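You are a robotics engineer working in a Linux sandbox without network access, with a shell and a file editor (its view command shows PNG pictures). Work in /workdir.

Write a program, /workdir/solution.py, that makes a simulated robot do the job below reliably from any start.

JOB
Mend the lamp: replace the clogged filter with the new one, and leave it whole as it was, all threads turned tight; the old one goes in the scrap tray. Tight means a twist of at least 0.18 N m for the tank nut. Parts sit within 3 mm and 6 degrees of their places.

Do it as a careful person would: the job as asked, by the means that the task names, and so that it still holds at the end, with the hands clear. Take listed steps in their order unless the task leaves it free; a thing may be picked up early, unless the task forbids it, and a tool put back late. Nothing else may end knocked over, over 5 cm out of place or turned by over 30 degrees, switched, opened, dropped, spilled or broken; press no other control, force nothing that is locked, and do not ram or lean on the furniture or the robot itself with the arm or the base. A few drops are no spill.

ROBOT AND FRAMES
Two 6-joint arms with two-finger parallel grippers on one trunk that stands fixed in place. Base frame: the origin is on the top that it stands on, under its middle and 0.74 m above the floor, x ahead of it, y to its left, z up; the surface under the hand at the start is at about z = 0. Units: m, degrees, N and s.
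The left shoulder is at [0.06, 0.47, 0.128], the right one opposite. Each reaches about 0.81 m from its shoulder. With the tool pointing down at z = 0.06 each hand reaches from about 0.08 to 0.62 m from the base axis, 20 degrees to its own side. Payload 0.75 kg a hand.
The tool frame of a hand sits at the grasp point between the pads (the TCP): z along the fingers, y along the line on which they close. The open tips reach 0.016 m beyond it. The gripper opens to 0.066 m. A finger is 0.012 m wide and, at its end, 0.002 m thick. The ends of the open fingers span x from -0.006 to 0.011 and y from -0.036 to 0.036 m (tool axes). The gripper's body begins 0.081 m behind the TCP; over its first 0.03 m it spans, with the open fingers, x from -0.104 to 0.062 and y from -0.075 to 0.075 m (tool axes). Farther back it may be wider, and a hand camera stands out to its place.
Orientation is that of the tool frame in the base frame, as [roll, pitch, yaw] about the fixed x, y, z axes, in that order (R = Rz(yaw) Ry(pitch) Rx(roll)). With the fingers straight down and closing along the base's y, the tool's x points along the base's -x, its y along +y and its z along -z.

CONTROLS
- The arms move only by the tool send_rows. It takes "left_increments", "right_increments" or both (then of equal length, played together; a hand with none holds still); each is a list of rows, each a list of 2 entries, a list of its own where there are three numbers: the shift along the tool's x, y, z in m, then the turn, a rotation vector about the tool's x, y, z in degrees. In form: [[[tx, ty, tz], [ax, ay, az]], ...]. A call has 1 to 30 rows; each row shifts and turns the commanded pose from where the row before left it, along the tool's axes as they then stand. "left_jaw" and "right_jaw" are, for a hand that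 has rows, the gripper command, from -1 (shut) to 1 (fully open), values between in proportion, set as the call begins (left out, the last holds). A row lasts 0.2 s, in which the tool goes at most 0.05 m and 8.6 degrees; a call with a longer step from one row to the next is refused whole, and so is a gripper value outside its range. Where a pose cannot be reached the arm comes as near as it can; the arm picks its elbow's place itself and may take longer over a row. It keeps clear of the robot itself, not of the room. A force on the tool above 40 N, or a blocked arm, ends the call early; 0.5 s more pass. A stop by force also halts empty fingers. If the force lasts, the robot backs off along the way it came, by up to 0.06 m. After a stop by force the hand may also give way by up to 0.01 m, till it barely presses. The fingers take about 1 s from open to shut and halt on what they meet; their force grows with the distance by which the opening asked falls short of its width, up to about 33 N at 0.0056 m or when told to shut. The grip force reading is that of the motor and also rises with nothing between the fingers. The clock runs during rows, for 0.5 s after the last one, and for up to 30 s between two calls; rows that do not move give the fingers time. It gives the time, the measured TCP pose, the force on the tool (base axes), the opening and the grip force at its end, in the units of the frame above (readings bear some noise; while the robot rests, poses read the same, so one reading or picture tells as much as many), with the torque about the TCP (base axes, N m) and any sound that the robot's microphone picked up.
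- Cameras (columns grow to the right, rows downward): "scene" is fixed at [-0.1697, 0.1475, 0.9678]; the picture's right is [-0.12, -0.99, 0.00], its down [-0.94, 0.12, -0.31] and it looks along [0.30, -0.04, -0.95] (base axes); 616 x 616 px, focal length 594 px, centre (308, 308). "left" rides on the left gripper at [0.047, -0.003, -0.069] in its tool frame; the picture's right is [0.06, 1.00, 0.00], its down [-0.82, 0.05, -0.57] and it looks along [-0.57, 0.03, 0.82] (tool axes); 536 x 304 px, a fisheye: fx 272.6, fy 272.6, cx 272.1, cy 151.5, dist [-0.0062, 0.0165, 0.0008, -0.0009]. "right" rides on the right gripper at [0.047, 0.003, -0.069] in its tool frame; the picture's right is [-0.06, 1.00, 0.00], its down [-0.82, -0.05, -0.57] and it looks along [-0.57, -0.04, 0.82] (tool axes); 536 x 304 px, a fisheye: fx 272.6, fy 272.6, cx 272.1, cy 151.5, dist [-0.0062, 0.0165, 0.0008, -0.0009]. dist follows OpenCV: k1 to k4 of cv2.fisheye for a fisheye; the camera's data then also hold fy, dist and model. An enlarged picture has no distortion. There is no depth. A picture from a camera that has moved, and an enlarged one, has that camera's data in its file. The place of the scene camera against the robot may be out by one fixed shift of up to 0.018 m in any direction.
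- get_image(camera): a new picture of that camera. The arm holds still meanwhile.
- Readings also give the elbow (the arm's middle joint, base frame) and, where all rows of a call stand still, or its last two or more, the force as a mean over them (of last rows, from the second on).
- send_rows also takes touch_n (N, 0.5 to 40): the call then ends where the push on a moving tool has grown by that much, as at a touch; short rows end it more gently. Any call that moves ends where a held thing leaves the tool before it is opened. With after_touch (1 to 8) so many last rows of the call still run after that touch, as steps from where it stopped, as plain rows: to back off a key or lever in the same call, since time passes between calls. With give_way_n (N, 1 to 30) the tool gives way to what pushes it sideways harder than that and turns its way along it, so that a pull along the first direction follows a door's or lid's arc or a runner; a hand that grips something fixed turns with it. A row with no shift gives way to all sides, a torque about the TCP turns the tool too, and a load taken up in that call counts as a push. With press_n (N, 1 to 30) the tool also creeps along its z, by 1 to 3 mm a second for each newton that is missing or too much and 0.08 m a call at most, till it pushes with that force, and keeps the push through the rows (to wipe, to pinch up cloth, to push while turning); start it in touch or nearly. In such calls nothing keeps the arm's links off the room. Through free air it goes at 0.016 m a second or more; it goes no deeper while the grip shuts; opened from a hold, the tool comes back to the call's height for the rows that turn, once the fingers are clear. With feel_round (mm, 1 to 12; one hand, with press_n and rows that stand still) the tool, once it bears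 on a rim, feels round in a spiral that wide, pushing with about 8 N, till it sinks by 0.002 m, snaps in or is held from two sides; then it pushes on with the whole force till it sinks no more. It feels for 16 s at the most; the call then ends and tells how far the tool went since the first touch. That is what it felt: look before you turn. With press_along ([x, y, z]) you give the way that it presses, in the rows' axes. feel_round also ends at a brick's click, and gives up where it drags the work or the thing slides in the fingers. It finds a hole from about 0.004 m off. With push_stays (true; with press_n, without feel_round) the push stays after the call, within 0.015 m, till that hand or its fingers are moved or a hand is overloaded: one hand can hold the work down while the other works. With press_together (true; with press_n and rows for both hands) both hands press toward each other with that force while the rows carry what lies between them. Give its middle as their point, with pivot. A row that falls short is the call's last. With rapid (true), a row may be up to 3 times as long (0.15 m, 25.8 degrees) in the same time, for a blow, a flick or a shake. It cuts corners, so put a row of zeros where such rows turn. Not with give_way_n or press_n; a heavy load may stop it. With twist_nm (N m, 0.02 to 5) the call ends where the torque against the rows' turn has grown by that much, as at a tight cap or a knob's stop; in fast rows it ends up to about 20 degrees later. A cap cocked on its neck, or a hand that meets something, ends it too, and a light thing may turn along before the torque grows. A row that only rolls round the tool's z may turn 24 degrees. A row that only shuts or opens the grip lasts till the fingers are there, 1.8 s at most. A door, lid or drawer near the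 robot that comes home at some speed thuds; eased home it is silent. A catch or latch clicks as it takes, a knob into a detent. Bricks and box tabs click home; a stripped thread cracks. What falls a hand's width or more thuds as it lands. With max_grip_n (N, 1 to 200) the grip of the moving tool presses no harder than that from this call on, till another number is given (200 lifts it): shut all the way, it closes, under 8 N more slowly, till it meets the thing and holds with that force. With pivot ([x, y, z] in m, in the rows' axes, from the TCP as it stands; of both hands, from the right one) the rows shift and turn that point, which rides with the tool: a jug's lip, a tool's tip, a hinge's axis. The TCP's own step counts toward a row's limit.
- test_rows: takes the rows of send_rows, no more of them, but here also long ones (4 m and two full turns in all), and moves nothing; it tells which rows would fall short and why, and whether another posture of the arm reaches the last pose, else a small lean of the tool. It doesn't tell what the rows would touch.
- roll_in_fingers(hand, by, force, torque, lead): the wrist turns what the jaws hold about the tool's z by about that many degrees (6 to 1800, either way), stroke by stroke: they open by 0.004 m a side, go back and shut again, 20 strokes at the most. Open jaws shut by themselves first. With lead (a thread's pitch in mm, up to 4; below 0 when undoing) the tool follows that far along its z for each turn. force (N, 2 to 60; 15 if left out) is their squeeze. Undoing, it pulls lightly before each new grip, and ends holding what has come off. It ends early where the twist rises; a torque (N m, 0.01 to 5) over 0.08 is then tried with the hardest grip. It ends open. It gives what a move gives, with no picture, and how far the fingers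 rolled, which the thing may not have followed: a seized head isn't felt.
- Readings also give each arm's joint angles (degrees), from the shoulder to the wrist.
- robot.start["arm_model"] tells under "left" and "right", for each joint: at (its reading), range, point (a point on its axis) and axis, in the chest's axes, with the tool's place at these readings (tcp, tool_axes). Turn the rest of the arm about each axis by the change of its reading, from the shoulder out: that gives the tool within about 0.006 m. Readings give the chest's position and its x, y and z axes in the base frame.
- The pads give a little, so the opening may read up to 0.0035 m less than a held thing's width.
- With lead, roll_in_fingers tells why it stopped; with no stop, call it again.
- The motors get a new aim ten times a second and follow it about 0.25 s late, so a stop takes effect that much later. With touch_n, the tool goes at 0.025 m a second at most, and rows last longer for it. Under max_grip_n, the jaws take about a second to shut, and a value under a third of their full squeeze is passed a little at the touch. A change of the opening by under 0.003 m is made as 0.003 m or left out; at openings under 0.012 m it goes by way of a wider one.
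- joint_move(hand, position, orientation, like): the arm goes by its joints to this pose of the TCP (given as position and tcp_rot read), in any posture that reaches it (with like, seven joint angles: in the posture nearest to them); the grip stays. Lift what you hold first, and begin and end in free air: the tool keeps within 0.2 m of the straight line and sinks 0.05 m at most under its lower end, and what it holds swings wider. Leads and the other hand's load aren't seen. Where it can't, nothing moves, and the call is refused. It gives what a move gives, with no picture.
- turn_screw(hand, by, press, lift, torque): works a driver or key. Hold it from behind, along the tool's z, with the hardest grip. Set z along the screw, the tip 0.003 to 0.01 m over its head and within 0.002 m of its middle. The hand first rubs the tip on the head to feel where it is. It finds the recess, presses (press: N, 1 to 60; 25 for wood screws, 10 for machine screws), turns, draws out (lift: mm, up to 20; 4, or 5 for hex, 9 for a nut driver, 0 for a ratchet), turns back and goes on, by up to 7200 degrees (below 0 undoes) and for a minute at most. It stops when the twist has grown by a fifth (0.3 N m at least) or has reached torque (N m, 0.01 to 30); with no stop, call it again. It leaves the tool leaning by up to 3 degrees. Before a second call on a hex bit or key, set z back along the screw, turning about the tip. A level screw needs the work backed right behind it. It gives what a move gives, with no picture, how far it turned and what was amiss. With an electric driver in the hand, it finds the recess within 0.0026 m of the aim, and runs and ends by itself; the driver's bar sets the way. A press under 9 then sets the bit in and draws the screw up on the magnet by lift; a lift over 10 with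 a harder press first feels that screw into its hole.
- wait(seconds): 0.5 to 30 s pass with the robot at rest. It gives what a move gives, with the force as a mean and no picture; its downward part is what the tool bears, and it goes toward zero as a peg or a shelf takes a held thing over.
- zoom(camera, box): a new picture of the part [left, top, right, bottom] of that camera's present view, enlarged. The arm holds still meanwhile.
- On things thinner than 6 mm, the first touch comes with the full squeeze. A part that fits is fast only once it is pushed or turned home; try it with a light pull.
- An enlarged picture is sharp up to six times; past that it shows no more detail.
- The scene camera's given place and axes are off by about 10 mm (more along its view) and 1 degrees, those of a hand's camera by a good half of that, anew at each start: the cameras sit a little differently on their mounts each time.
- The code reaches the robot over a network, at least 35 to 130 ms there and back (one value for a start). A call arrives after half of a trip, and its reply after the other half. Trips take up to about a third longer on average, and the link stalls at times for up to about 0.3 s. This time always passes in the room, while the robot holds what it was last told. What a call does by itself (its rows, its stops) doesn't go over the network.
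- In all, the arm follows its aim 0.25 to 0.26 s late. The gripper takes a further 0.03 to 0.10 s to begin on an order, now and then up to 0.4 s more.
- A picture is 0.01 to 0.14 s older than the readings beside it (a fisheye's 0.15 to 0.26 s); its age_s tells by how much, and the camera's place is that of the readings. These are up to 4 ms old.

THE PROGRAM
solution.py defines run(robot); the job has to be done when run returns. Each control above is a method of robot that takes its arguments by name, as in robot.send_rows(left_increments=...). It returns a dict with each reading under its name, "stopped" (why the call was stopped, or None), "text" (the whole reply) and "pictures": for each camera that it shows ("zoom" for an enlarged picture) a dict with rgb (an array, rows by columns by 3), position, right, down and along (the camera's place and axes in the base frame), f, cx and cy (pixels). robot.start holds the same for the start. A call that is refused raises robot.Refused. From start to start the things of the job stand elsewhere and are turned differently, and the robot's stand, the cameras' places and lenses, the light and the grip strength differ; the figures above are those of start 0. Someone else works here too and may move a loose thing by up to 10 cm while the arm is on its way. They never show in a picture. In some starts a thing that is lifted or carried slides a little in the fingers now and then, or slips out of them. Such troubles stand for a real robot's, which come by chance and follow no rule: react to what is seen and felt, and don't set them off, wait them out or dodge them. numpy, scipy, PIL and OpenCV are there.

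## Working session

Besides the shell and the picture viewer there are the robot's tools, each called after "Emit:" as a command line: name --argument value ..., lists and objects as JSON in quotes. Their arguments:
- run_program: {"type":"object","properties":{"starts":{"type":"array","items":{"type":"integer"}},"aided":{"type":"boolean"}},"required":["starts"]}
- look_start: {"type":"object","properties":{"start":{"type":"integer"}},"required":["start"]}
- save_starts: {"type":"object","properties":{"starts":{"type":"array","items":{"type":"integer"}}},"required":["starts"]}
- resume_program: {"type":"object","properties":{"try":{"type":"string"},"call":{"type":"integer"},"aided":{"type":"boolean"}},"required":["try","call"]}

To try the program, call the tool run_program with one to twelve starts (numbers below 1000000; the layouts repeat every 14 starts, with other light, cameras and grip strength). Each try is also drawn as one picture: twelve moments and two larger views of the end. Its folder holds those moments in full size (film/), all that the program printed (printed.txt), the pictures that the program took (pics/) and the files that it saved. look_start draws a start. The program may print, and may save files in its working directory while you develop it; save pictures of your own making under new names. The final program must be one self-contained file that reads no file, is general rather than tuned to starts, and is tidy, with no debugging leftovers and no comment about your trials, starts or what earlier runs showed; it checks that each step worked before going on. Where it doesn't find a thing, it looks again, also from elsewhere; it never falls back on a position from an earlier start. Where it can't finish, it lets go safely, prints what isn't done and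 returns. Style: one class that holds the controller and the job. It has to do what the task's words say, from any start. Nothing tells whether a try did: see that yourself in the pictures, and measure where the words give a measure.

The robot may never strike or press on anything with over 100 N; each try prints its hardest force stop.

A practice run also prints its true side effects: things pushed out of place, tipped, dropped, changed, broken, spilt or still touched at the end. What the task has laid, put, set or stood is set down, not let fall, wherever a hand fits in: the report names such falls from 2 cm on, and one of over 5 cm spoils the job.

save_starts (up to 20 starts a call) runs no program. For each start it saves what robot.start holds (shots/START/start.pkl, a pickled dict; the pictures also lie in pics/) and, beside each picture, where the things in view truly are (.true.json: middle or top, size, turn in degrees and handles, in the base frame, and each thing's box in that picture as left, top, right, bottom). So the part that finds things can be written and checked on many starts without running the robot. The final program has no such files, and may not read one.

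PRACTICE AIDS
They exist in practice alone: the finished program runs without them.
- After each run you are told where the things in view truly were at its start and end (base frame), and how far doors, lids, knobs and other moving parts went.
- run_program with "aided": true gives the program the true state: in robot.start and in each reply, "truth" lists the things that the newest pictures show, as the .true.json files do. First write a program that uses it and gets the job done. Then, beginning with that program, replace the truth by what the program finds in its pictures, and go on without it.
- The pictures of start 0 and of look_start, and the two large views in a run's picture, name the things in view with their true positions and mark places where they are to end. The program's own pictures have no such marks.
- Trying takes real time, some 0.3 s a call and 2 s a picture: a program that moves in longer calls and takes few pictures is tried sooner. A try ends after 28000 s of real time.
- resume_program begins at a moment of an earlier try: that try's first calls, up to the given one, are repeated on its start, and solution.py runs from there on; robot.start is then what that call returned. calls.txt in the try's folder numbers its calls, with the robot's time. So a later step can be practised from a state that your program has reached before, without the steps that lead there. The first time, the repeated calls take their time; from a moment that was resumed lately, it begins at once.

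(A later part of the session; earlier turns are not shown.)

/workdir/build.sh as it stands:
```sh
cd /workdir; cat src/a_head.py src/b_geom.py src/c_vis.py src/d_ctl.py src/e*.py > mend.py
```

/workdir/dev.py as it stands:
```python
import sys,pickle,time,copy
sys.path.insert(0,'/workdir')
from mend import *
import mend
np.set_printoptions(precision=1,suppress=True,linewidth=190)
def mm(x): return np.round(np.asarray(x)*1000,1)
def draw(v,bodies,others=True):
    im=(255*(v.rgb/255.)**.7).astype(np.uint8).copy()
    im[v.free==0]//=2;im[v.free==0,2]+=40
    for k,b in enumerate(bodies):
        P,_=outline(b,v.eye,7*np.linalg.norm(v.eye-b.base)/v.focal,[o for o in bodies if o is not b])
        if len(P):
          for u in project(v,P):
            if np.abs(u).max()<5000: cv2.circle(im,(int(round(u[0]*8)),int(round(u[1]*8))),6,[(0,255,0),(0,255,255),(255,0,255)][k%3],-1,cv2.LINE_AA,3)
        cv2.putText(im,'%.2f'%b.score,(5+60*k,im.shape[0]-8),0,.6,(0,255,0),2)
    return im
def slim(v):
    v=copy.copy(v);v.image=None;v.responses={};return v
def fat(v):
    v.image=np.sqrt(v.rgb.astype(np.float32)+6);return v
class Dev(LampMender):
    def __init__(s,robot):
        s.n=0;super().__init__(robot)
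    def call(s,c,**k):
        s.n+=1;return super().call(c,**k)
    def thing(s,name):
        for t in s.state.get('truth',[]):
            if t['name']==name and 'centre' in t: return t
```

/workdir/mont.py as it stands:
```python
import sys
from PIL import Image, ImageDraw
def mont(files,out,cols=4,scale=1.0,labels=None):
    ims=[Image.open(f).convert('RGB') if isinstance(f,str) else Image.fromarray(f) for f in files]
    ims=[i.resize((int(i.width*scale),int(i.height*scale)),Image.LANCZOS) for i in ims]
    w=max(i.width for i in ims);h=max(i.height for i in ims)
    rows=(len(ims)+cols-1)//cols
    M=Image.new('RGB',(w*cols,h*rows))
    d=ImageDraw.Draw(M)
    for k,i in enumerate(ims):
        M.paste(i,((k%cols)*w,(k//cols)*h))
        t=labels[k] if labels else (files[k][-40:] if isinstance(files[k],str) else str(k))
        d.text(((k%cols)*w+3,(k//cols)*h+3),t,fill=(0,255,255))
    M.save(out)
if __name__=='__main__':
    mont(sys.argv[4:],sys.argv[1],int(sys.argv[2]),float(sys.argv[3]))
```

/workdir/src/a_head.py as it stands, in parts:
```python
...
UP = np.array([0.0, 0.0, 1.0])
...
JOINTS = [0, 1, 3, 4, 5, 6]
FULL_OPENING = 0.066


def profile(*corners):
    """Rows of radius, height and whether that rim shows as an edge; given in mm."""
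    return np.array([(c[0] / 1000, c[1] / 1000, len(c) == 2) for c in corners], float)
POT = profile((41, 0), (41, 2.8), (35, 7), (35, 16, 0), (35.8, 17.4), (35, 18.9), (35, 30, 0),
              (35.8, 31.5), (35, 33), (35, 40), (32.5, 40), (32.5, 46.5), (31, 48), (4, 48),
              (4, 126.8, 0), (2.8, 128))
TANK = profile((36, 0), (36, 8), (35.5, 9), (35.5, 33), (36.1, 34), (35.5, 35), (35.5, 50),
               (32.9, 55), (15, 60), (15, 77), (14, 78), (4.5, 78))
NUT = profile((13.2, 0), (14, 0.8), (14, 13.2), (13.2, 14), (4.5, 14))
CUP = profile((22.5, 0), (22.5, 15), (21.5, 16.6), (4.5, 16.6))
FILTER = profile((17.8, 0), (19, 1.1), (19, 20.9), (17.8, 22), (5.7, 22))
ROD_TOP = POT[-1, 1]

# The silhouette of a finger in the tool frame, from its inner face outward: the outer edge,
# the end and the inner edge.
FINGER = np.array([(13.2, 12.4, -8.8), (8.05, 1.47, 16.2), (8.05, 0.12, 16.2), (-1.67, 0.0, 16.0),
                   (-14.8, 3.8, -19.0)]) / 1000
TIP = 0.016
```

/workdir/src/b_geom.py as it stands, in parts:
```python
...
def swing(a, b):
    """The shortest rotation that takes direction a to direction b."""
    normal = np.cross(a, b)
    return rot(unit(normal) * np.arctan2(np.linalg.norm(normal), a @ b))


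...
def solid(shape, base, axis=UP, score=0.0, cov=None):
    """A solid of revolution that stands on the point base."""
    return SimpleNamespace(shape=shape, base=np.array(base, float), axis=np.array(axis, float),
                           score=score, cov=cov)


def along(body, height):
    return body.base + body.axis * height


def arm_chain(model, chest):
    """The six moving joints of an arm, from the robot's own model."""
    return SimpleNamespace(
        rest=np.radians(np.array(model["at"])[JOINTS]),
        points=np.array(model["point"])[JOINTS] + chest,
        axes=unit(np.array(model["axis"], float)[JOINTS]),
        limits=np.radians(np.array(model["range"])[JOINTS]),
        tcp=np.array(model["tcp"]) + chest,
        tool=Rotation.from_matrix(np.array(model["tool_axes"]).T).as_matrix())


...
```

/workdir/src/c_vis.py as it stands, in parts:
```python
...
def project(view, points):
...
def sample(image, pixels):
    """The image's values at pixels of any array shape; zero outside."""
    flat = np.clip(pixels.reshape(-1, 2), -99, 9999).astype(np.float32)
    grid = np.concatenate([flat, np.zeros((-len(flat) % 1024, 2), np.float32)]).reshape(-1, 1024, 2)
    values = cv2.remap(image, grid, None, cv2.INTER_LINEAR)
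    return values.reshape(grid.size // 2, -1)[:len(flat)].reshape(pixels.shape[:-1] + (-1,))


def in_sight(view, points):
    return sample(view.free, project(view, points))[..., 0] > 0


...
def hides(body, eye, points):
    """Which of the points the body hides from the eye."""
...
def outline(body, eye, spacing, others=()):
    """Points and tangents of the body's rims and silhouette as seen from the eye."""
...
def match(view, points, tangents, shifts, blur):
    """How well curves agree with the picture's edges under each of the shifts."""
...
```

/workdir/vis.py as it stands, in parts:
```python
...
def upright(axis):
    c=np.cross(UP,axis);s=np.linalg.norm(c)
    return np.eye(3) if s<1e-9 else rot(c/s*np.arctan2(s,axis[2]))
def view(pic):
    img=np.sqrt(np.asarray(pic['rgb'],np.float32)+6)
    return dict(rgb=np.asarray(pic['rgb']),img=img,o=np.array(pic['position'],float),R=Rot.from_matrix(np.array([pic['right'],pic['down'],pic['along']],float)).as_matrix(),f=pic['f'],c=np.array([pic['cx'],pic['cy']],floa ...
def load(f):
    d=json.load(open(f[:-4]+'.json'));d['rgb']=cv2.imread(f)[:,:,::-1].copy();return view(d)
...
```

Emit:
run_program --starts '[1,2,3,4,20,21,22,23,24,25,26,27]' --aided true

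```text
start 1: the program ran to its end; ended at 53 s after 50 calls; force stops 0; side effects: none; picture: runs/018_start1/film.png
truly, at the start (base frame, m): carbide pot middle [0.172, -0.031, 0.064], turned -85.0 degrees; filter middle [0.145, 0.126, 0.019], turned -49.0 degrees; water tank middle [0.166, -0.031, 0.079], turned -85.0 degrees; tank nut middle [0.172, -0.031, 0.125], turned -85.0 degrees; scrap tray top [0.321, 0.165, 0.004], turned -101.0 degrees; carbide lamp leaflet middle [0.394, -0.153, 0.133], turned -79.0 degrees; scrap tray middle [0.321, 0.165, 0.011], turned -101.0 degrees; carbide lamp parts board middle [0.099, 0.245, 0.005], turned -93.0 degrees; carbide lamp parts board middle [0.099, -0.254, 0.005], turned -101.0 degrees
truly, at the end (base frame, m): carbide pot middle [0.172, -0.031, 0.064], turned -85.0 degrees; filter middle [0.145, 0.126, 0.019], turned -49.0 degrees; water tank middle [0.166, -0.031, 0.079], turned -85.0 degrees; tank nut middle [0.172, -0.031, 0.125], turned -85.0 degrees; scrap tray top [0.321, 0.165, 0.004], turned -101.0 degrees; carbide lamp parts board middle [0.099, -0.254, 0.005], turned -101.0 degrees; carbide lamp parts board middle [0.099, 0.245, 0.005], turned -93.0 degrees; carbide lamp leaflet middle [0.394, -0.153, 0.133], turned -79.0 degrees; scrap tray middle [0.321, 0.165, 0.011], turned -101.0 degrees
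left met 1.0 [10.8 -1.7 -0.2]
right met 1.0 [-2.5  2.6  3.6]

start 2: the program ran to its end; ended at 53 s after 49 calls; force stops 0; side effects: none; picture: runs/018_start2/film.png
truly, at the start (base frame, m): carbide pot middle [0.171, 0.02, 0.064], turned -95.0 degrees; filter middle [0.085, 0.22, 0.021], turned -28.0 degrees; water tank middle [0.166, 0.02, 0.079], turned -95.0 degrees; tank nut middle [0.171, 0.02, 0.125], turned -95.0 degrees; scrap tray top [0.301, 0.19, 0.004], turned -79.0 degrees; scrap tray middle [0.301, 0.19, 0.011], turned -79.0 degrees; carbide lamp leaflet middle [0.429, -0.184, 0.133], turned -92.0 degrees; carbide lamp parts board middle [0.066, 0.231, 0.005], turned -70.0 degrees; carbide lamp parts board middle [0.046, -0.203, 0.005], turned -86.0 degrees
truly, at the end (base frame, m): carbide pot middle [0.171, 0.02, 0.064], turned -95.0 degrees; filter middle [0.085, 0.22, 0.021], turned -28.0 degrees; water tank middle [0.166, 0.02, 0.079], turned -95.0 degrees; tank nut middle [0.171, 0.02, 0.125], turned -95.0 degrees; scrap tray top [0.301, 0.19, 0.004], turned -79.0 degrees; carbide lamp parts board middle [0.066, 0.231, 0.005], turned -70.0 degrees; carbide lamp parts board middle [0.046, -0.203, 0.005], turned -86.0 degrees; scrap tray middle [0.301, 0.19, 0.011], turned -79.0 degrees; carbide lamp leaflet middle [0.429, -0.184, 0.133], turned -92.0 degrees
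left met 1.0 [ 5.9 -0.5  3.9]
no rise right
right met 0.98 [ 1.3  0.8 -4.7]

start 3: the program ran to its end; ended at 55 s after 49 calls; force stops 0; side effects: none; picture: runs/018_start3/film.png
truly, at the start (base frame, m): carbide pot middle [0.136, 0.006, 0.064], turned -82.0 degrees; filter middle [0.092, 0.194, 0.021], turned -60.0 degrees; water tank middle [0.131, 0.005, 0.079], turned -82.0 degrees; tank nut middle [0.136, 0.006, 0.125], turned -82.0 degrees; scrap tray top [0.319, 0.258, 0.004], turned -82.0 degrees; scrap tray middle [0.319, 0.258, 0.011], turned -82.0 degrees; carbide lamp parts board middle [0.101, 0.226, 0.005], turned -98.0 degrees
truly, at the end (base frame, m): carbide pot middle [0.136, 0.006, 0.064], turned -82.0 degrees; filter middle [0.092, 0.194, 0.021], turned -60.0 degrees; water tank middle [0.131, 0.005, 0.079], turned -82.0 degrees; tank nut middle [0.136, 0.006, 0.125], turned -82.0 degrees; scrap tray top [0.319, 0.258, 0.004], turned -82.0 degrees; carbide lamp parts board middle [0.101, 0.226, 0.005], turned -98.0 degrees; carbide lamp parts board middle [0.095, -0.187, 0.005], turned -85.0 degrees; scrap tray middle [0.319, 0.258, 0.011], turned -82.0 degrees; carbide lamp leaflet middle [0.424, -0.09, 0.133], turned -83.0 degrees
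left met 0.99 [ 8.1 -4.3 -1.1]
right met 1.0 [ 4.  -5.  -0.8]

start 4: the program ran to its end; ended at 55 s after 50 calls; force stops 0; side effects: none; picture: runs/018_start4/film.png
truly, at the start (base frame, m): carbide pot middle [0.169, 0.006, 0.064], turned -22.0 degrees; filter middle [0.053, 0.131, 0.018], turned 35.0 degrees; water tank middle [0.167, 0.001, 0.079], turned -22.0 degrees; tank nut middle [0.169, 0.006, 0.125], turned -22.0 degrees; scrap tray top [0.32, 0.18, 0.004], turned -104.0 degrees; carbide lamp leaflet middle [0.369, -0.144, 0.133], turned -93.0 degrees; scrap tray middle [0.32, 0.18, 0.011], turned -104.0 degrees; carbide lamp parts board middle [0.085, 0.25, 0.005], turned -90.0 degrees; carbide lamp parts board middle [0.092, -0.25, 0.005], turned -91.0 degrees
truly, at the end (base frame, m): carbide pot middle [0.169, 0.006, 0.064], turned -22.0 degrees; filter middle [0.053, 0.131, 0.018], turned 35.0 degrees; water tank middle [0.167, 0.001, 0.079], turned -22.0 degrees; tank nut middle [0.169, 0.006, 0.125], turned -22.0 degrees; scrap tray top [0.32, 0.18, 0.004], turned -104.0 degrees; carbide lamp parts board middle [0.092, -0.25, 0.005], turned -91.0 degrees; carbide lamp parts board middle [0.085, 0.25, 0.005], turned -90.0 degrees; carbide lamp leaflet middle [0.369, -0.144, 0.133], turned -93.0 degrees; scrap tray middle [0.32, 0.18, 0.011], turned -104.0 degrees
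left met 1.0 [-0.8  4.2  1.9]
no rise right
right met 1.0 [-11.3   6.8   5.5]

start 20: the program ran to its end; ended at 56 s after 48 calls; force stops 0; side effects: none; picture: runs/018_start20/film.png
truly, at the start (base frame, m): carbide pot middle [0.199, -0.015, 0.064], turned -84.0 degrees; filter middle [0.079, 0.167, 0.021], turned 167.0 degrees; water tank middle [0.194, -0.016, 0.079], turned -84.0 degrees; tank nut middle [0.199, -0.015, 0.125], turned -84.0 degrees; scrap tray top [0.286, 0.246, 0.004], turned -96.0 degrees; carbide lamp leaflet middle [0.404, -0.136, 0.133], turned -97.0 degrees; scrap tray middle [0.286, 0.246, 0.011], turned -96.0 degrees; carbide lamp parts board middle [0.064, 0.215, 0.005], turned -100.0 degrees; carbide lamp parts board middle [0.1, -0.213, 0.005], turned -102.0 degrees
truly, at the end (base frame, m): carbide pot middle [0.199, -0.015, 0.064], turned -84.0 degrees; filter middle [0.079, 0.167, 0.021], turned 167.0 degrees; water tank middle [0.194, -0.016, 0.079], turned -84.0 degrees; tank nut middle [0.199, -0.015, 0.125], turned -84.0 degrees; scrap tray top [0.286, 0.246, 0.004], turned -96.0 degrees; carbide lamp parts board middle [0.1, -0.213, 0.005], turned -102.0 degrees; carbide lamp parts board middle [0.064, 0.215, 0.005], turned -100.0 degrees; scrap tray middle [0.286, 0.246, 0.011], turned -96.0 degrees; carbide lamp leaflet middle [0.404, -0.136, 0.133], turned -97.0 degrees
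left met 0.98 [ 3.3  4.4 -8.5]
no rise right
right met 0.99 [-5.   8.9  5.8]

start 21: the program ran to its end; ended at 54 s after 50 calls; force stops 0; side effects: none; picture: runs/018_start21/film.png
truly, at the start (base frame, m): carbide pot middle [0.189, -0.047, 0.064], turned -95.0 degrees; filter middle [0.038, 0.173, 0.021], turned -8.0 degrees; water tank middle [0.183, -0.047, 0.079], turned -95.0 degrees; tank nut middle [0.189, -0.047, 0.125], turned -95.0 degrees; scrap tray top [0.314, 0.174, 0.004], turned -81.0 degrees; carbide lamp leaflet middle [0.437, -0.142, 0.133], turned -85.0 degrees; scrap tray middle [0.314, 0.174, 0.011], turned -81.0 degrees; carbide lamp parts board middle [0.136, -0.229, 0.005], turned -85.0 degrees; carbide lamp parts board middle [0.065, 0.231, 0.005], turned -110.0 degrees
truly, at the end (base frame, m): carbide pot middle [0.189, -0.047, 0.064], turned -95.0 degrees; filter middle [0.038, 0.173, 0.021], turned -8.0 degrees; water tank middle [0.183, -0.047, 0.079], turned -95.0 degrees; tank nut middle [0.189, -0.047, 0.125], turned -95.0 degrees; scrap tray top [0.314, 0.174, 0.004], turned -81.0 degrees; carbide lamp parts board middle [0.136, -0.229, 0.005], turned -85.0 degrees; carbide lamp parts board middle [0.065, 0.231, 0.005], turned -110.0 degrees; scrap tray middle [0.314, 0.174, 0.011], turned -81.0 degrees; carbide lamp leaflet middle [0.437, -0.142, 0.133], turned -85.0 degrees
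left met 0.96 [-8.3  7.  10.3]
right met 0.98 [-10.6   0.1   4.9]

start 22: the program ran to its end; ended at 53 s after 49 calls; force stops 0; side effects: none; picture: runs/018_start22/film.png
truly, at the start (base frame, m): carbide pot middle [0.199, 0.018, 0.064], turned -25.0 degrees; filter middle [0.028, 0.198, 0.021], turned 174.0 degrees; water tank middle [0.197, 0.013, 0.079], turned -25.0 degrees; tank nut middle [0.199, 0.018, 0.125], turned -25.0 degrees; scrap tray top [0.293, 0.214, 0.004], turned -88.0 degrees; carbide lamp leaflet middle [0.433, -0.138, 0.133], turned -83.0 degrees; scrap tray middle [0.293, 0.214, 0.011], turned -88.0 degrees; carbide lamp parts board middle [0.131, -0.243, 0.005], turned -100.0 degrees; carbide lamp parts board middle [0.069, 0.243, 0.005], turned -100.0 degrees
truly, at the end (base frame, m): carbide pot middle [0.199, 0.018, 0.064], turned -25.0 degrees; filter middle [0.028, 0.198, 0.021], turned 174.0 degrees; water tank middle [0.197, 0.013, 0.079], turned -25.0 degrees; tank nut middle [0.199, 0.018, 0.125], turned -25.0 degrees; scrap tray top [0.293, 0.214, 0.004], turned -88.0 degrees; carbide lamp parts board middle [0.131, -0.243, 0.005], turned -100.0 degrees; carbide lamp parts board middle [0.069, 0.243, 0.005], turned -100.0 degrees; scrap tray middle [0.293, 0.214, 0.011], turned -88.0 degrees; carbide lamp leaflet middle [0.433, -0.138, 0.133], turned -83.0 degrees
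left met 0.94 [-3.5  1.3  0.2]
no rise right
right met 1.0 [ 1.1  4.  -1.7]

start 23: the program ran to its end; ended at 57 s after 49 calls; force stops 0; side effects: none; picture: runs/018_start23/film.png
truly, at the start (base frame, m): carbide pot middle [0.133, -0.014, 0.064], turned -68.0 degrees; filter middle [0.105, 0.133, 0.021], turned 114.0 degrees; water tank middle [0.128, -0.016, 0.079], turned -68.0 degrees; tank nut middle [0.133, -0.014, 0.125], turned -68.0 degrees; scrap tray top [0.314, 0.204, 0.004], turned -109.0 degrees; carbide lamp leaflet middle [0.418, -0.173, 0.133], turned -86.0 degrees; scrap tray middle [0.314, 0.204, 0.011], turned -109.0 degrees; carbide lamp parts board middle [0.088, 0.2, 0.005], turned -78.0 degrees; carbide lamp parts board middle [0.146, -0.23, 0.005], turned -99.0 degrees
truly, at the end (base frame, m): carbide pot middle [0.133, -0.014, 0.064], turned -68.0 degrees; filter middle [0.105, 0.133, 0.021], turned 114.0 degrees; water tank middle [0.128, -0.016, 0.079], turned -68.0 degrees; tank nut middle [0.133, -0.014, 0.125], turned -68.0 degrees; scrap tray top [0.314, 0.204, 0.004], turned -109.0 degrees; carbide lamp parts board middle [0.146, -0.23, 0.005], turned -99.0 degrees; carbide lamp parts board middle [0.088, 0.2, 0.005], turned -78.0 degrees; scrap tray middle [0.314, 0.204, 0.011], turned -109.0 degrees; carbide lamp leaflet middle [0.418, -0.173, 0.133], turned -86.0 degrees
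left met 0.99 [ 1.5 -2.4 -0.7]
no rise right
right met 1.0 [ 3.  -2.2 -0.2]

start 24: the program ran to its end; ended at 53 s after 48 calls; force stops 0; side effects: none; picture: runs/018_start24/film.png
truly, at the start (base frame, m): carbide pot middle [0.175, 0.055, 0.064], turned -62.0 degrees; filter middle [0.004, 0.246, 0.021], turned 142.0 degrees; water tank middle [0.17, 0.053, 0.079], turned -62.0 degrees; tank nut middle [0.175, 0.055, 0.125], turned -62.0 degrees; scrap tray top [0.298, 0.208, 0.004], turned -99.0 degrees; scrap tray middle [0.298, 0.208, 0.011], turned -99.0 degrees; carbide lamp parts board middle [0.072, 0.247, 0.005], turned -89.0 degrees; carbide lamp leaflet middle [0.389, -0.145, 0.133], turned -81.0 degrees
truly, at the end (base frame, m): carbide pot middle [0.175, 0.055, 0.064], turned -62.0 degrees; filter middle [0.004, 0.246, 0.021], turned 142.0 degrees; water tank middle [0.17, 0.053, 0.079], turned -62.0 degrees; tank nut middle [0.175, 0.055, 0.125], turned -62.0 degrees; scrap tray top [0.298, 0.208, 0.004], turned -99.0 degrees; carbide lamp parts board middle [0.072, 0.247, 0.005], turned -89.0 degrees; carbide lamp parts board middle [0.073, -0.208, 0.005], turned -110.0 degrees; scrap tray middle [0.298, 0.208, 0.011], turned -99.0 degrees; carbide lamp leaflet middle [0.389, -0.145, 0.133], turned -81.0 degrees
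left met 0.99 [  5.9  -0.8 -10.4]
right met 1.0 [-13.   -1.2   6.8]

start 25: the program ran to its end; ended at 58 s after 50 calls; force stops 0; side effects: none; picture: runs/018_start25/film.png
truly, at the start (base frame, m): carbide pot middle [0.115, -0.058, 0.064], turned -102.0 degrees; filter middle [0.148, 0.139, 0.021], turned -145.0 degrees; water tank middle [0.11, -0.057, 0.079], turned -102.0 degrees; tank nut middle [0.115, -0.058, 0.125], turned -102.0 degrees; scrap tray top [0.349, 0.203, 0.004], turned -119.0 degrees; carbide lamp leaflet middle [0.488, -0.143, 0.133], turned -83.0 degrees; scrap tray middle [0.349, 0.203, 0.011], turned -119.0 degrees; carbide lamp parts board middle [0.196, -0.254, 0.005], turned -98.0 degrees; carbide lamp parts board middle [0.107, 0.21, 0.005], turned -89.0 degrees
truly, at the end (base frame, m): carbide pot middle [0.115, -0.058, 0.064], turned -102.0 degrees; filter middle [0.148, 0.139, 0.021], turned -145.0 degrees; water tank middle [0.11, -0.057, 0.079], turned -102.0 degrees; tank nut middle [0.115, -0.058, 0.125], turned -102.0 degrees; scrap tray top [0.349, 0.203, 0.004], turned -119.0 degrees; carbide lamp parts board middle [0.107, 0.21, 0.005], turned -89.0 degrees; carbide lamp parts board middle [0.196, -0.254, 0.005], turned -98.0 degrees; scrap tray middle [0.349, 0.203, 0.011], turned -119.0 degrees; carbide lamp leaflet middle [0.488, -0.143, 0.133], turned -83.0 degrees
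left met 1.0 [ 6.1  4.7 -2. ]
right met 1.0 [ 1.6  1.7 -0.6]

start 26: the program ran to its end; ended at 58 s after 51 calls; force stops 0; side effects: none; picture: runs/018_start26/film.png
truly, at the start (base frame, m): carbide pot middle [0.189, -0.022, 0.064], turned -71.0 degrees; filter middle [0.115, 0.136, 0.021], turned 35.0 degrees; water tank middle [0.184, -0.024, 0.079], turned -71.0 degrees; tank nut middle [0.189, -0.022, 0.125], turned -71.0 degrees; scrap tray top [0.296, 0.231, 0.004], turned -102.0 degrees; carbide lamp leaflet middle [0.431, -0.157, 0.133], turned -96.0 degrees; scrap tray middle [0.296, 0.231, 0.011], turned -102.0 degrees; carbide lamp parts board middle [0.072, 0.208, 0.005], turned -83.0 degrees; carbide lamp parts board middle [0.13, -0.249, 0.005], turned -85.0 degrees
truly, at the end (base frame, m): carbide pot middle [0.189, -0.022, 0.064], turned -71.0 degrees; filter middle [0.115, 0.136, 0.021], turned 35.0 degrees; water tank middle [0.184, -0.024, 0.079], turned -71.0 degrees; tank nut middle [0.189, -0.022, 0.125], turned -71.0 degrees; scrap tray top [0.296, 0.231, 0.004], turned -102.0 degrees; carbide lamp parts board middle [0.13, -0.249, 0.005], turned -85.0 degrees; carbide lamp parts board middle [0.072, 0.208, 0.005], turned -83.0 degrees; scrap tray middle [0.296, 0.231, 0.011], turned -102.0 degrees; carbide lamp leaflet middle [0.431, -0.157, 0.133], turned -96.0 degrees
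left met 1.0 [ 1.7 -0.4  1.7]
no rise right
right met 1.0 [-2.1  3.8  4.9]

start 27: the program ran to its end; ended at 54 s after 49 calls; force stops 0; side effects: none; picture: runs/018_start27/film.png
truly, at the start (base frame, m): carbide pot middle [0.103, 0.067, 0.064], turned -92.0 degrees; filter middle [0.036, 0.231, 0.021], turned -128.0 degrees; water tank middle [0.098, 0.067, 0.079], turned -92.0 degrees; tank nut middle [0.103, 0.067, 0.125], turned -92.0 degrees; scrap tray top [0.301, 0.179, 0.004], turned -90.0 degrees; carbide lamp parts board middle [0.093, 0.249, 0.005], turned -88.0 degrees; carbide lamp leaflet middle [0.408, -0.151, 0.133], turned -85.0 degrees; scrap tray middle [0.301, 0.179, 0.011], turned -90.0 degrees; carbide lamp parts board middle [0.119, -0.222, 0.005], turned -113.0 degrees
truly, at the end (base frame, m): carbide pot middle [0.103, 0.067, 0.064], turned -92.0 degrees; filter middle [0.036, 0.231, 0.021], turned -128.0 degrees; water tank middle [0.098, 0.067, 0.079], turned -92.0 degrees; tank nut middle [0.103, 0.067, 0.125], turned -92.0 degrees; scrap tray top [0.301, 0.179, 0.004], turned -90.0 degrees; carbide lamp parts board middle [0.093, 0.249, 0.005], turned -88.0 degrees; carbide lamp parts board middle [0.119, -0.222, 0.005], turned -113.0 degrees; scrap tray middle [0.301, 0.179, 0.011], turned -90.0 degrees; carbide lamp leaflet middle [0.408, -0.151, 0.133], turned -85.0 degrees
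left met 1.0 [-8.1 -3.5  7. ]
right met 1.0 [-1.2  2.4  5.2]
```

```bash
cd /workdir; python3 - <<'E'
from dev import *
from mont import mont
ims=[]
for r in ('018_start1','018_start23'):
    o=pickle.load(open(f'runs/{r}/survey.pkl','rb'))
    for h in('left','right'):
        for k in range(4): ims.append(draw(o[h,k],[]))
mont(ims,'m1.png',4,.75)
E
```

```text
(no output)
```

View /workdir/m1.png

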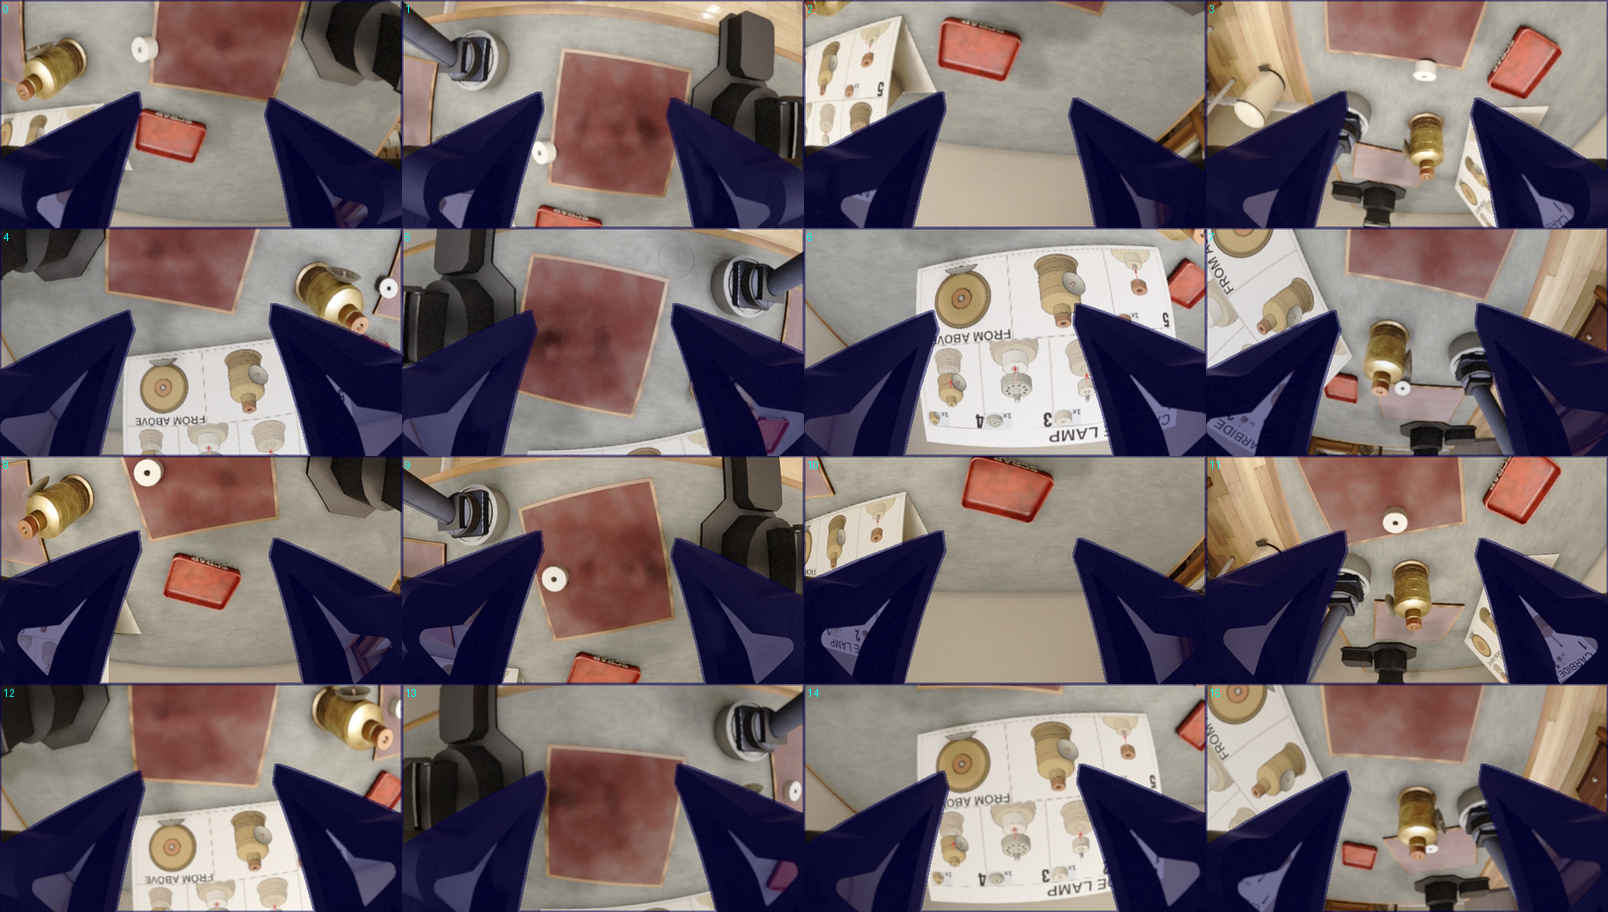

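```bash
cd /workdir; cat >> src/c_vis.py <<'E'
def sweep(view, shape, count):
    """The places on the table where the picture looks most like an upright solid of this shape."""
    grid = np.arange(-10, 10) * 0.003
    shifts = np.array([(x, y, 0) for x in grid for y in grid])
    places, agreement = [], []
    for x in np.arange(TABLE[0] + 0.03, TABLE[1], 0.06):
        for y in np.arange(TABLE[2] + 0.03, TABLE[3], 0.06):
            body = solid(shape, (x, y, BOARD_TOP / 2))
            near = np.linalg.norm(body.base - view.eye) < view.focal * 0.0021
            if near and in_sight(view, along(body, shape[:, 1].mean()) + shifts[::7]).any():
                places.append(body.base + shifts)
                agreement.append(match(view, *outline(body, view.eye, 0.004), shifts, 1.0))
    found = []
    if places:
        places, agreement = np.vstack(places), np.concatenate(agreement)
    while len(places) and len(found) < count:
        best = np.argmax(agreement)
        found.append(solid(shape, places[best], score=agreement[best]))
        keep = np.linalg.norm(places - places[best], axis=1) > 1.2 * shape[:, 0].max()
        places, agreement = places[keep], agreement[keep]
    return found


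def table_grid():
    x, y = np.meshgrid(np.arange(TABLE[0], TABLE[1], CELL), np.arange(TABLE[2], TABLE[3], CELL), indexing="ij")
    return np.dstack([x, y, np.full(x.shape, BOARD_TOP)])


def from_above(view):
    """The picture laid onto the table's grid, and which cells it shows."""
    pixels = project(view, table_grid())
    return sample(view.rgb, pixels).astype(np.float32), sample(view.free, pixels)[..., 0] > 0


E
python3 - <<'E'
s=open('/workdir/src/a_head.py').read()
s=s.replace("FULL_OPENING = 0.066\n","FULL_OPENING = 0.066\nTABLE = (-0.12, 0.48, -0.42, 0.42)  # the stretch that is searched: x from, x to, y from, y to\nCELL = 0.002\nBOARD_TOP = 0.010\n")
s=s.replace("ROD_TOP =","""COVERED_POT = np.vstack([POT[:10], TANK + [0, 0.040, 0]])
LAMP = np.vstack([COVERED_POT[:-1], NUT + [0, 0.118, 0]])
ROD_TOP =""")
open('/workdir/src/a_head.py','w').write(s)
E
sh build.sh; cat > t6.py <<'E'
from dev import *
import glob
from mont import mont
np.set_printoptions(precision=2)
ims=[]
for f in sorted(glob.glob('runs/01[68]_*/survey.pkl')):
    o=pickle.load(open(f,'rb'));T={t['name']:np.array(t['centre']) for t in o['truth'] if 'centre' in t}
    line=f[9:-11]
    for name,shape,keys in(('tank nut',LAMP,[('left',3),('right',3),('left',0)]),('filter',FILTER,[('left',1),('left',3)])):
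        for k in keys:
            t=time.time();c=sweep(fat(o[k]),shape,4);t=time.time()-t
            d=[np.linalg.norm(b.base[:2]-T[name][:2]) for b in c];i=int(np.argmin(d))
            line+=' | %s #%d %.2f/%.2f %2.0f'%(name[-3:],i,c[i].score,c[1 if i==0 else 0].score,d[i]*1000) if d[i]<.045 else ' | %s miss /%.2f    '%(name[-3:],c[0].score)
    print(line,round(t,1))
    for k in(('left',0),('left',1),('right',1)):
        im,ok=from_above(o[k]);ims.append((im*ok[...,None]).astype(np.uint8)[::-1,::-1])
mont(ims[:36],'m1.png',6,.62)
E
python3 t6.py
```

```text
start0 | nut #0 0.47/0.31 21 | nut #0 0.47/0.26 11 | nut #0 0.44/0.22 21 | ter #0 0.90/0.35  5 | ter #0 0.64/0.51 10 0.3
start5 | nut miss /0.34     | nut #2 0.18/0.38 21 | nut #1 0.23/0.32 30 | ter #0 0.93/0.34 35 | ter #0 0.87/0.52 41 0.3
start1 | nut #0 0.40/0.21 28 | nut #0 0.39/0.30 12 | nut #0 0.44/0.23 23 | ter #0 0.48/0.31  6 | ter #2 0.39/0.51 17 0.2
start2 | nut #1 0.26/0.42 18 | nut #0 0.48/0.33 21 | nut #1 0.24/0.38 19 | ter #0 0.95/0.32 18 | ter #0 0.57/0.56 24 0.3
start20 | nut #0 0.41/0.30  5 | nut #0 0.36/0.26 40 | nut #0 0.41/0.22  8 | ter #0 0.85/0.33 14 | ter #0 0.90/0.42 12 0.2
start21 | nut #0 0.49/0.36 13 | nut #0 0.48/0.34  6 | nut #0 0.31/0.19 14 | ter #0 0.85/0.33  4 | ter #0 0.90/0.37  7 0.2
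start22 | nut #0 0.47/0.32 18 | nut #0 0.49/0.28 14 | nut #0 0.22/0.15 18 | ter #0 0.91/0.33 14 | ter #0 0.93/0.54 11 0.2
start23 | nut #0 0.44/0.27 30 | nut #0 0.44/0.29 14 | nut #0 0.46/0.23 27 | ter #0 0.90/0.31 17 | ter #0 0.87/0.56  8 0.3
start24 | nut #0 0.36/0.26 28 | nut #0 0.41/0.35 26 | nut #0 0.33/0.18 24 | ter #0 0.96/0.32 31 | ter miss /0.50     0.2
start25 | nut #2 0.26/0.39 27 | nut #0 0.42/0.27 28 | nut #1 0.28/0.38 27 | ter #0 0.87/0.31 14 | ter #0 0.86/0.40 12 0.3
start26 | nut #0 0.40/0.27 22 | nut #0 0.42/0.24 23 | nut #0 0.38/0.23 19 | ter #0 0.84/0.33 15 | ter #0 0.83/0.55 16 0.3
start27 | nut #0 0.42/0.28  5 | nut #2 0.25/0.43 23 | nut #0 0.32/0.16  2 | ter #0 0.93/0.37 13 | ter #2 0.43/0.50 12 0.2
start3 | nut #0 0.47/0.22 20 | nut #0 0.48/0.27 26 | nut #0 0.47/0.20 22 | ter #0 0.94/0.37 18 | ter #0 0.89/0.45 19 0.3
start4 | nut #0 0.53/0.28 12 | nut #0 0.46/0.27 27 | nut #0 0.51/0.22 14 | ter #0 0.45/0.33  8 | ter #1 0.43/0.52  2 0.3
```

View /workdir/m1.png

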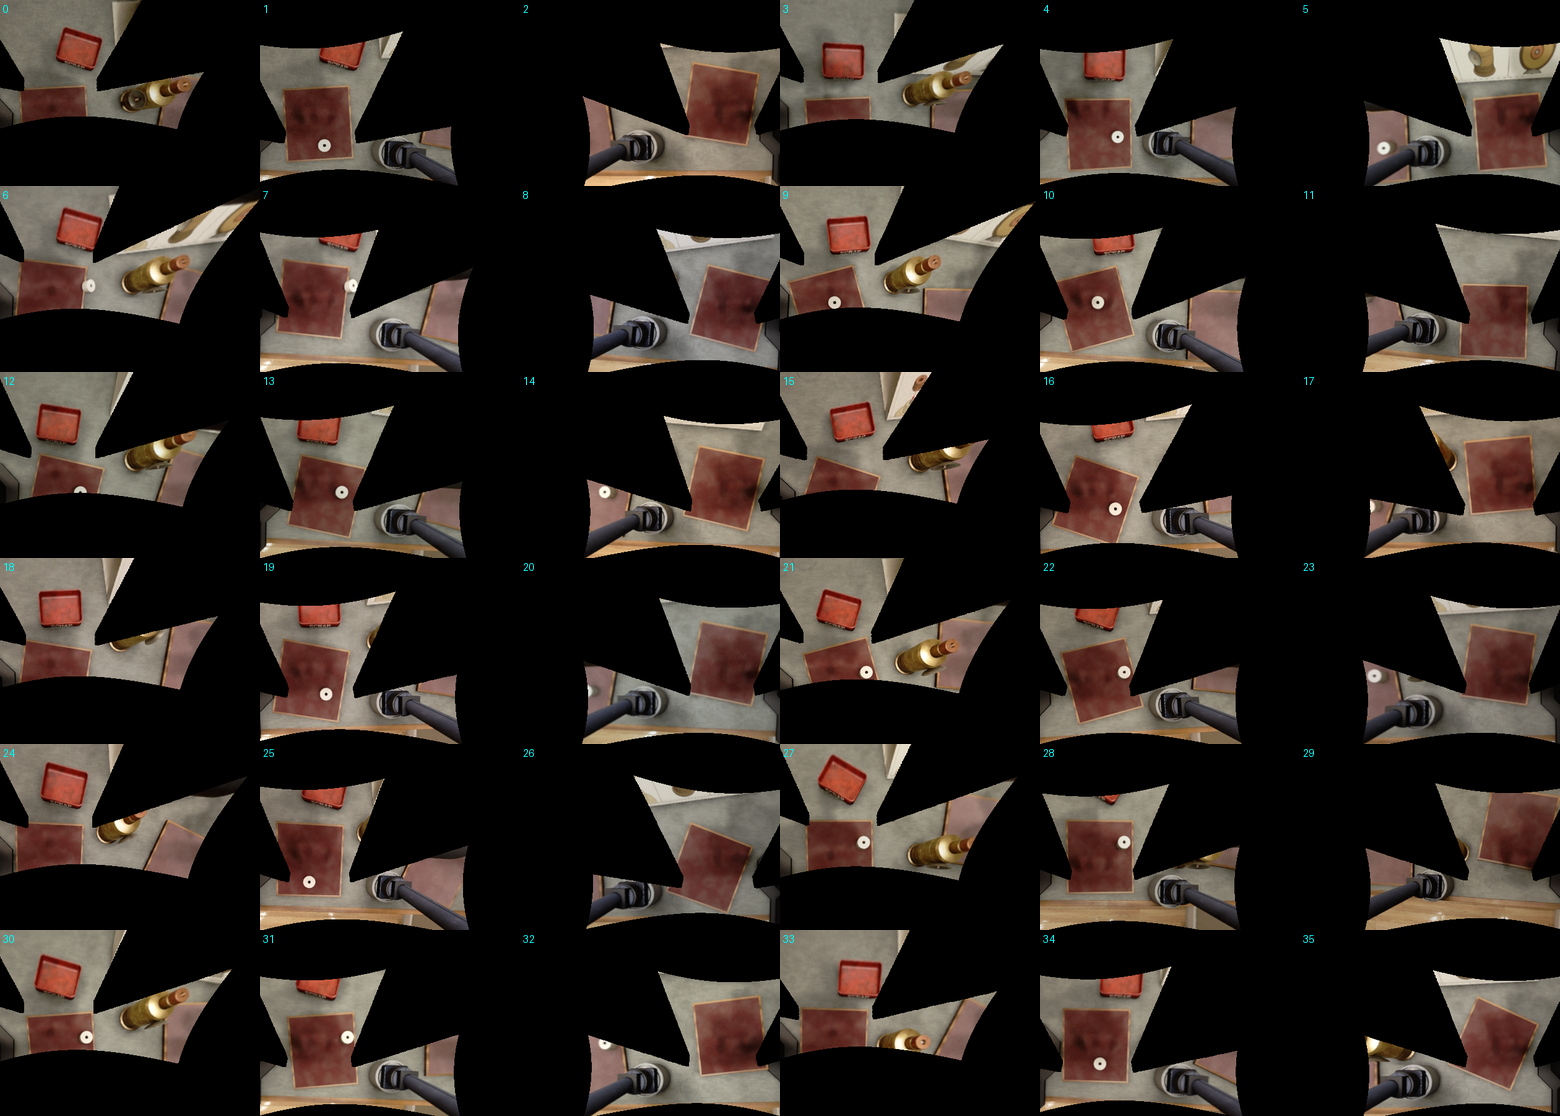

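```bash
cd /workdir; python3 - <<'E'
import re
s=open('src/a_head.py').read()
s=s.replace("""COVERED_POT = np.vstack([POT[:10], TANK + [0, 0.040, 0]])
LAMP = np.vstack([COVERED_POT[:-1], NUT + [0, 0.118, 0]])
ROD_TOP = POT[-1, 1]
""","""ROD_TOP = POT[-1, 1]


def part(shape, colour, seat, width, tips, force, entry):
    \"\"\"seat: height of its base on the lamp; width and force: of the grip; tips: how far above its
    base the fingertips end; entry: how far above its base its bore begins.\"\"\"
    return SimpleNamespace(shape=shape, height=shape[-1, 1], colour=colour, seat=seat, width=width,
                           tips=tips, force=force, entry=entry)


PARTS = {
    "nut": part(NUT, "copper", 0.118, 0.028, 0.003, 200, 0.0),
    "tank": part(TANK, "brass", 0.040, 0.030, 0.064, 200, 0.045),
    "cup": part(CUP, "grey", 0.056, 0.045, 0.004, 12, 0.014),
    "old filter": part(FILTER, "dark", 0.048, 0.038, 0.007, 8, 0.0),
    "new filter": part(FILTER, "white", 0.048, 0.038, 0.007, 8, 0.0),
}
""")
open('src/a_head.py','w').write(s)

s=open('src/b_geom.py').read()
s=s.replace("def arm_chain(","""def stack(names):
    \"\"\"The shape of the pot with these parts seated on its rod.\"\"\"
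    shape = POT[:-3]
    for name in names:
        piece = PARTS[name].shape + [0, PARTS[name].seat, 0]
        shape = np.vstack([shape[shape[:, 1] <= piece[0, 1] + 1e-9], piece])
        if name == "tank":
            shape = np.vstack([POT[:10], piece])
    if "nut" in names:
        return shape
    return np.vstack([shape, [(POT[-2, 0], shape[-1, 1], 0)], POT[-2:]])


def arm_chain(""")
open('src/b_geom.py','w').write(s)

s=open('src/c_vis.py').read()
i=s.index("def sweep(");j=s.index("def table_grid")
s=s[:i]+'''def coloured(rgb, colour):
    """Which pixels may belong to a thing of this colour."""
    r, g, b = np.moveaxis(rgb.astype(np.float32) + 4, -1, 0)
    low, high = np.minimum(np.minimum(r, g), b), np.maximum(np.maximum(r, g), b)
    return {"brass": (r > 1.35 * b) & (g > 1.18 * b),
            "copper": (r > 1.25 * g) & (g > 1.12 * b),
            "white": (low > 140) & (high < 1.35 * low),
            "grey": (low > 35) & (high < 1.45 * low),
            "dark": (high < 110) & (high < 1.7 * low),
            "mat": (r > 1.3 * g) & (g < 1.25 * b),
            "red": (r > 2.0 * g) & (r > 2.3 * b) & (r > 90)}[colour]


def skin(body, eye):
    """Points spread over the surface of the body that faces the eye."""
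    lengths = np.linalg.norm(np.diff(body.shape[:, :2], axis=0), axis=1)
    area = np.r_[0, np.cumsum(lengths * (body.shape[1:, 0] + body.shape[:-1, 0]))]
    share, phi = np.linspace(0.02, 0.98, 120) * area[-1], np.arange(120) * 2.4
    radius, height = (np.interp(share, area, body.shape[:, k]) for k in (0, 1))
    points = np.c_[radius * np.cos(phi), radius * np.sin(phi), height] @ swing(UP, body.axis).T + body.base
    return points[~hides(body, eye, points)]


def colour_share(view, body, colour):
    points = skin(body, view.eye)
    points = points[in_sight(view, points)]
    return coloured(sample(view.rgb, project(view, points)), colour).mean() if len(points) else 0.0


def sweep(view, shape, colour, count):
    """The places on the table where the picture looks most like this solid standing upright."""
    grid = np.arange(-10, 10) * 0.003
    shifts = np.array([(x, y, 0) for x in grid for y in grid])
    tint = (coloured(view.rgb, colour) * view.free).astype(np.float32)
    places, agreement = np.zeros((0, 3)), np.zeros(0)
    for x in np.arange(TABLE[0] + 0.03, TABLE[1], 0.06):
        for y in np.arange(TABLE[2] + 0.03, TABLE[3], 0.06):
            body = solid(shape, (x, y, BOARD_TOP / 2))
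            near = np.linalg.norm(body.base - view.eye) < view.focal * 0.0021
            if near and in_sight(view, along(body, shape[:, 1].mean()) + shifts[::7]).any():
                share = sample(tint, project(view, skin(body, view.eye)[::2] + shifts[:, None])).mean((1, 2))
                edges = match(view, *outline(body, view.eye, 0.004), shifts, 1.0)
                places, agreement = np.vstack([places, body.base + shifts]), np.r_[agreement, edges * share]
    found = []
    while len(places) and len(found) < count and agreement.max() > 0.1:
        best = np.argmax(agreement)
        found.append(solid(shape, places[best], score=agreement[best]))
        keep = np.linalg.norm(places - places[best], axis=1) > 1.2 * shape[:, 0].max()
        places, agreement = places[keep], agreement[keep]
    return found


'''+s[j:]
open('src/c_vis.py','w').write(s)
E
sh build.sh; cat > t6.py <<'E'
from dev import *
import glob
from mont import mont
np.set_printoptions(precision=2)
ims=[]
LAMP=stack(['old filter','cup','tank','nut']);print(mm(stack(['old filter','cup'])[10:,:2]).T)
for f in sorted(glob.glob('runs/01[68]_*/survey.pkl')):
    o=pickle.load(open(f,'rb'));T={t['name']:np.array(t['centre']) for t in o['truth'] if 'centre' in t}
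    line=f[9:-11]
    for name,shape,col,keys in(('tank nut',LAMP,'brass',[('left',3),('right',3),('left',0)]),('filter',FILTER,'white',[('left',1),('left',3)])):
        for k in keys:
            t=time.time();c=sweep(fat(o[k]),shape,col,4)+[solid(shape,UP)]*2;t=time.time()-t
            d=[np.linalg.norm(b.base[:2]-T[name][:2]) for b in c];i=int(np.argmin(d))
            line+=' | #%d %.2f/%.2f %2.0f'%(i,c[i].score,c[1 if i==0 else 0].score,d[i]*1000) if d[i]<.055 else ' | miss /%.2f    '%(c[0].score)
    print(line,round(t,1))
    for k in(('left',0),('left',1),('right',1)):
        im,ok=from_above(o[k]);m=coloured(im,'mat');r=coloured(im,'red');im[m]=(0,160,0);im[r]=(0,0,255);im[r&m]=(0,255,255);ims.append((im*ok[...,None]).astype(np.uint8)[::-1,::-1])
mont(ims,'m1.png',9,.42)
E
python3 t6.py
```

```text
[[ 32.5  32.5  31.   17.8  19.   22.5  22.5  21.5   4.5   4.    4.    2.8]
 [ 40.   46.5  48.   48.   49.1  56.   71.   72.6  72.6  72.6 126.8 128. ]]
start0 | #0 0.36/0.16 18 | #0 0.45/0.18 11 | #0 0.37/0.13 21 | #0 0.83/0.00  5 | #0 0.27/0.13 10 0.3
start5 | #1 0.13/0.24 24 | #2 0.13/0.36 21 | #1 0.16/0.23 33 | #0 0.61/0.00 33 | #0 0.35/0.17 41 0.4
start1 | #0 0.30/0.15 28 | #0 0.34/0.14 14 | #0 0.39/0.16 20 | #0 0.30/0.17  6 | #0 0.34/0.18  9 0.4
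start2 | #1 0.18/0.35 18 | #0 0.46/0.17 21 | #2 0.10/0.34 25 | #0 0.61/0.13 20 | #0 0.20/0.11 24 0.4
start20 | #0 0.35/0.19  5 | #1 0.21/0.34 29 | #0 0.30/0.16  9 | #0 0.58/0.00 16 | #0 0.45/0.12  9 0.4
start21 | #0 0.48/0.18 13 | #0 0.46/0.19  6 | #0 0.24/0.12 14 | #0 0.64/0.00  4 | #0 0.51/0.00  7 0.4
start22 | #0 0.43/0.17 18 | #0 0.42/0.19 14 | miss /0.00     | #0 0.81/0.00 14 | #0 0.48/0.10 11 0.4
start23 | #0 0.41/0.16 24 | #0 0.42/0.18 14 | #0 0.43/0.13 25 | #0 0.48/0.00 17 | #0 0.42/0.00  5 0.4
start24 | #0 0.32/0.13 28 | #2 0.16/0.41 25 | #0 0.17/0.00 16 | #0 0.61/0.11 33 | miss /0.00     0.4
start25 | #1 0.20/0.35 27 | #0 0.40/0.14 28 | #1 0.19/0.34 27 | #0 0.47/0.00 16 | #0 0.43/0.00 12 0.4
start26 | #0 0.35/0.19 22 | #0 0.36/0.19 23 | #0 0.34/0.14 19 | #0 0.61/0.12 15 | #0 0.38/0.00 16 0.4
start27 | #0 0.39/0.19  5 | #1 0.15/0.43 23 | #0 0.14/0.00  2 | #0 0.84/0.00 13 | miss /0.14     0.4
start3 | #0 0.46/0.16 20 | #0 0.48/0.18 26 | #0 0.45/0.13 22 | #0 0.62/0.15 16 | #0 0.55/0.13 19 0.4
start4 | #0 0.44/0.17 10 | #0 0.42/0.15 27 | #0 0.47/0.11 10 | #0 0.31/0.13 11 | #0 0.36/0.14  2 0.4
```

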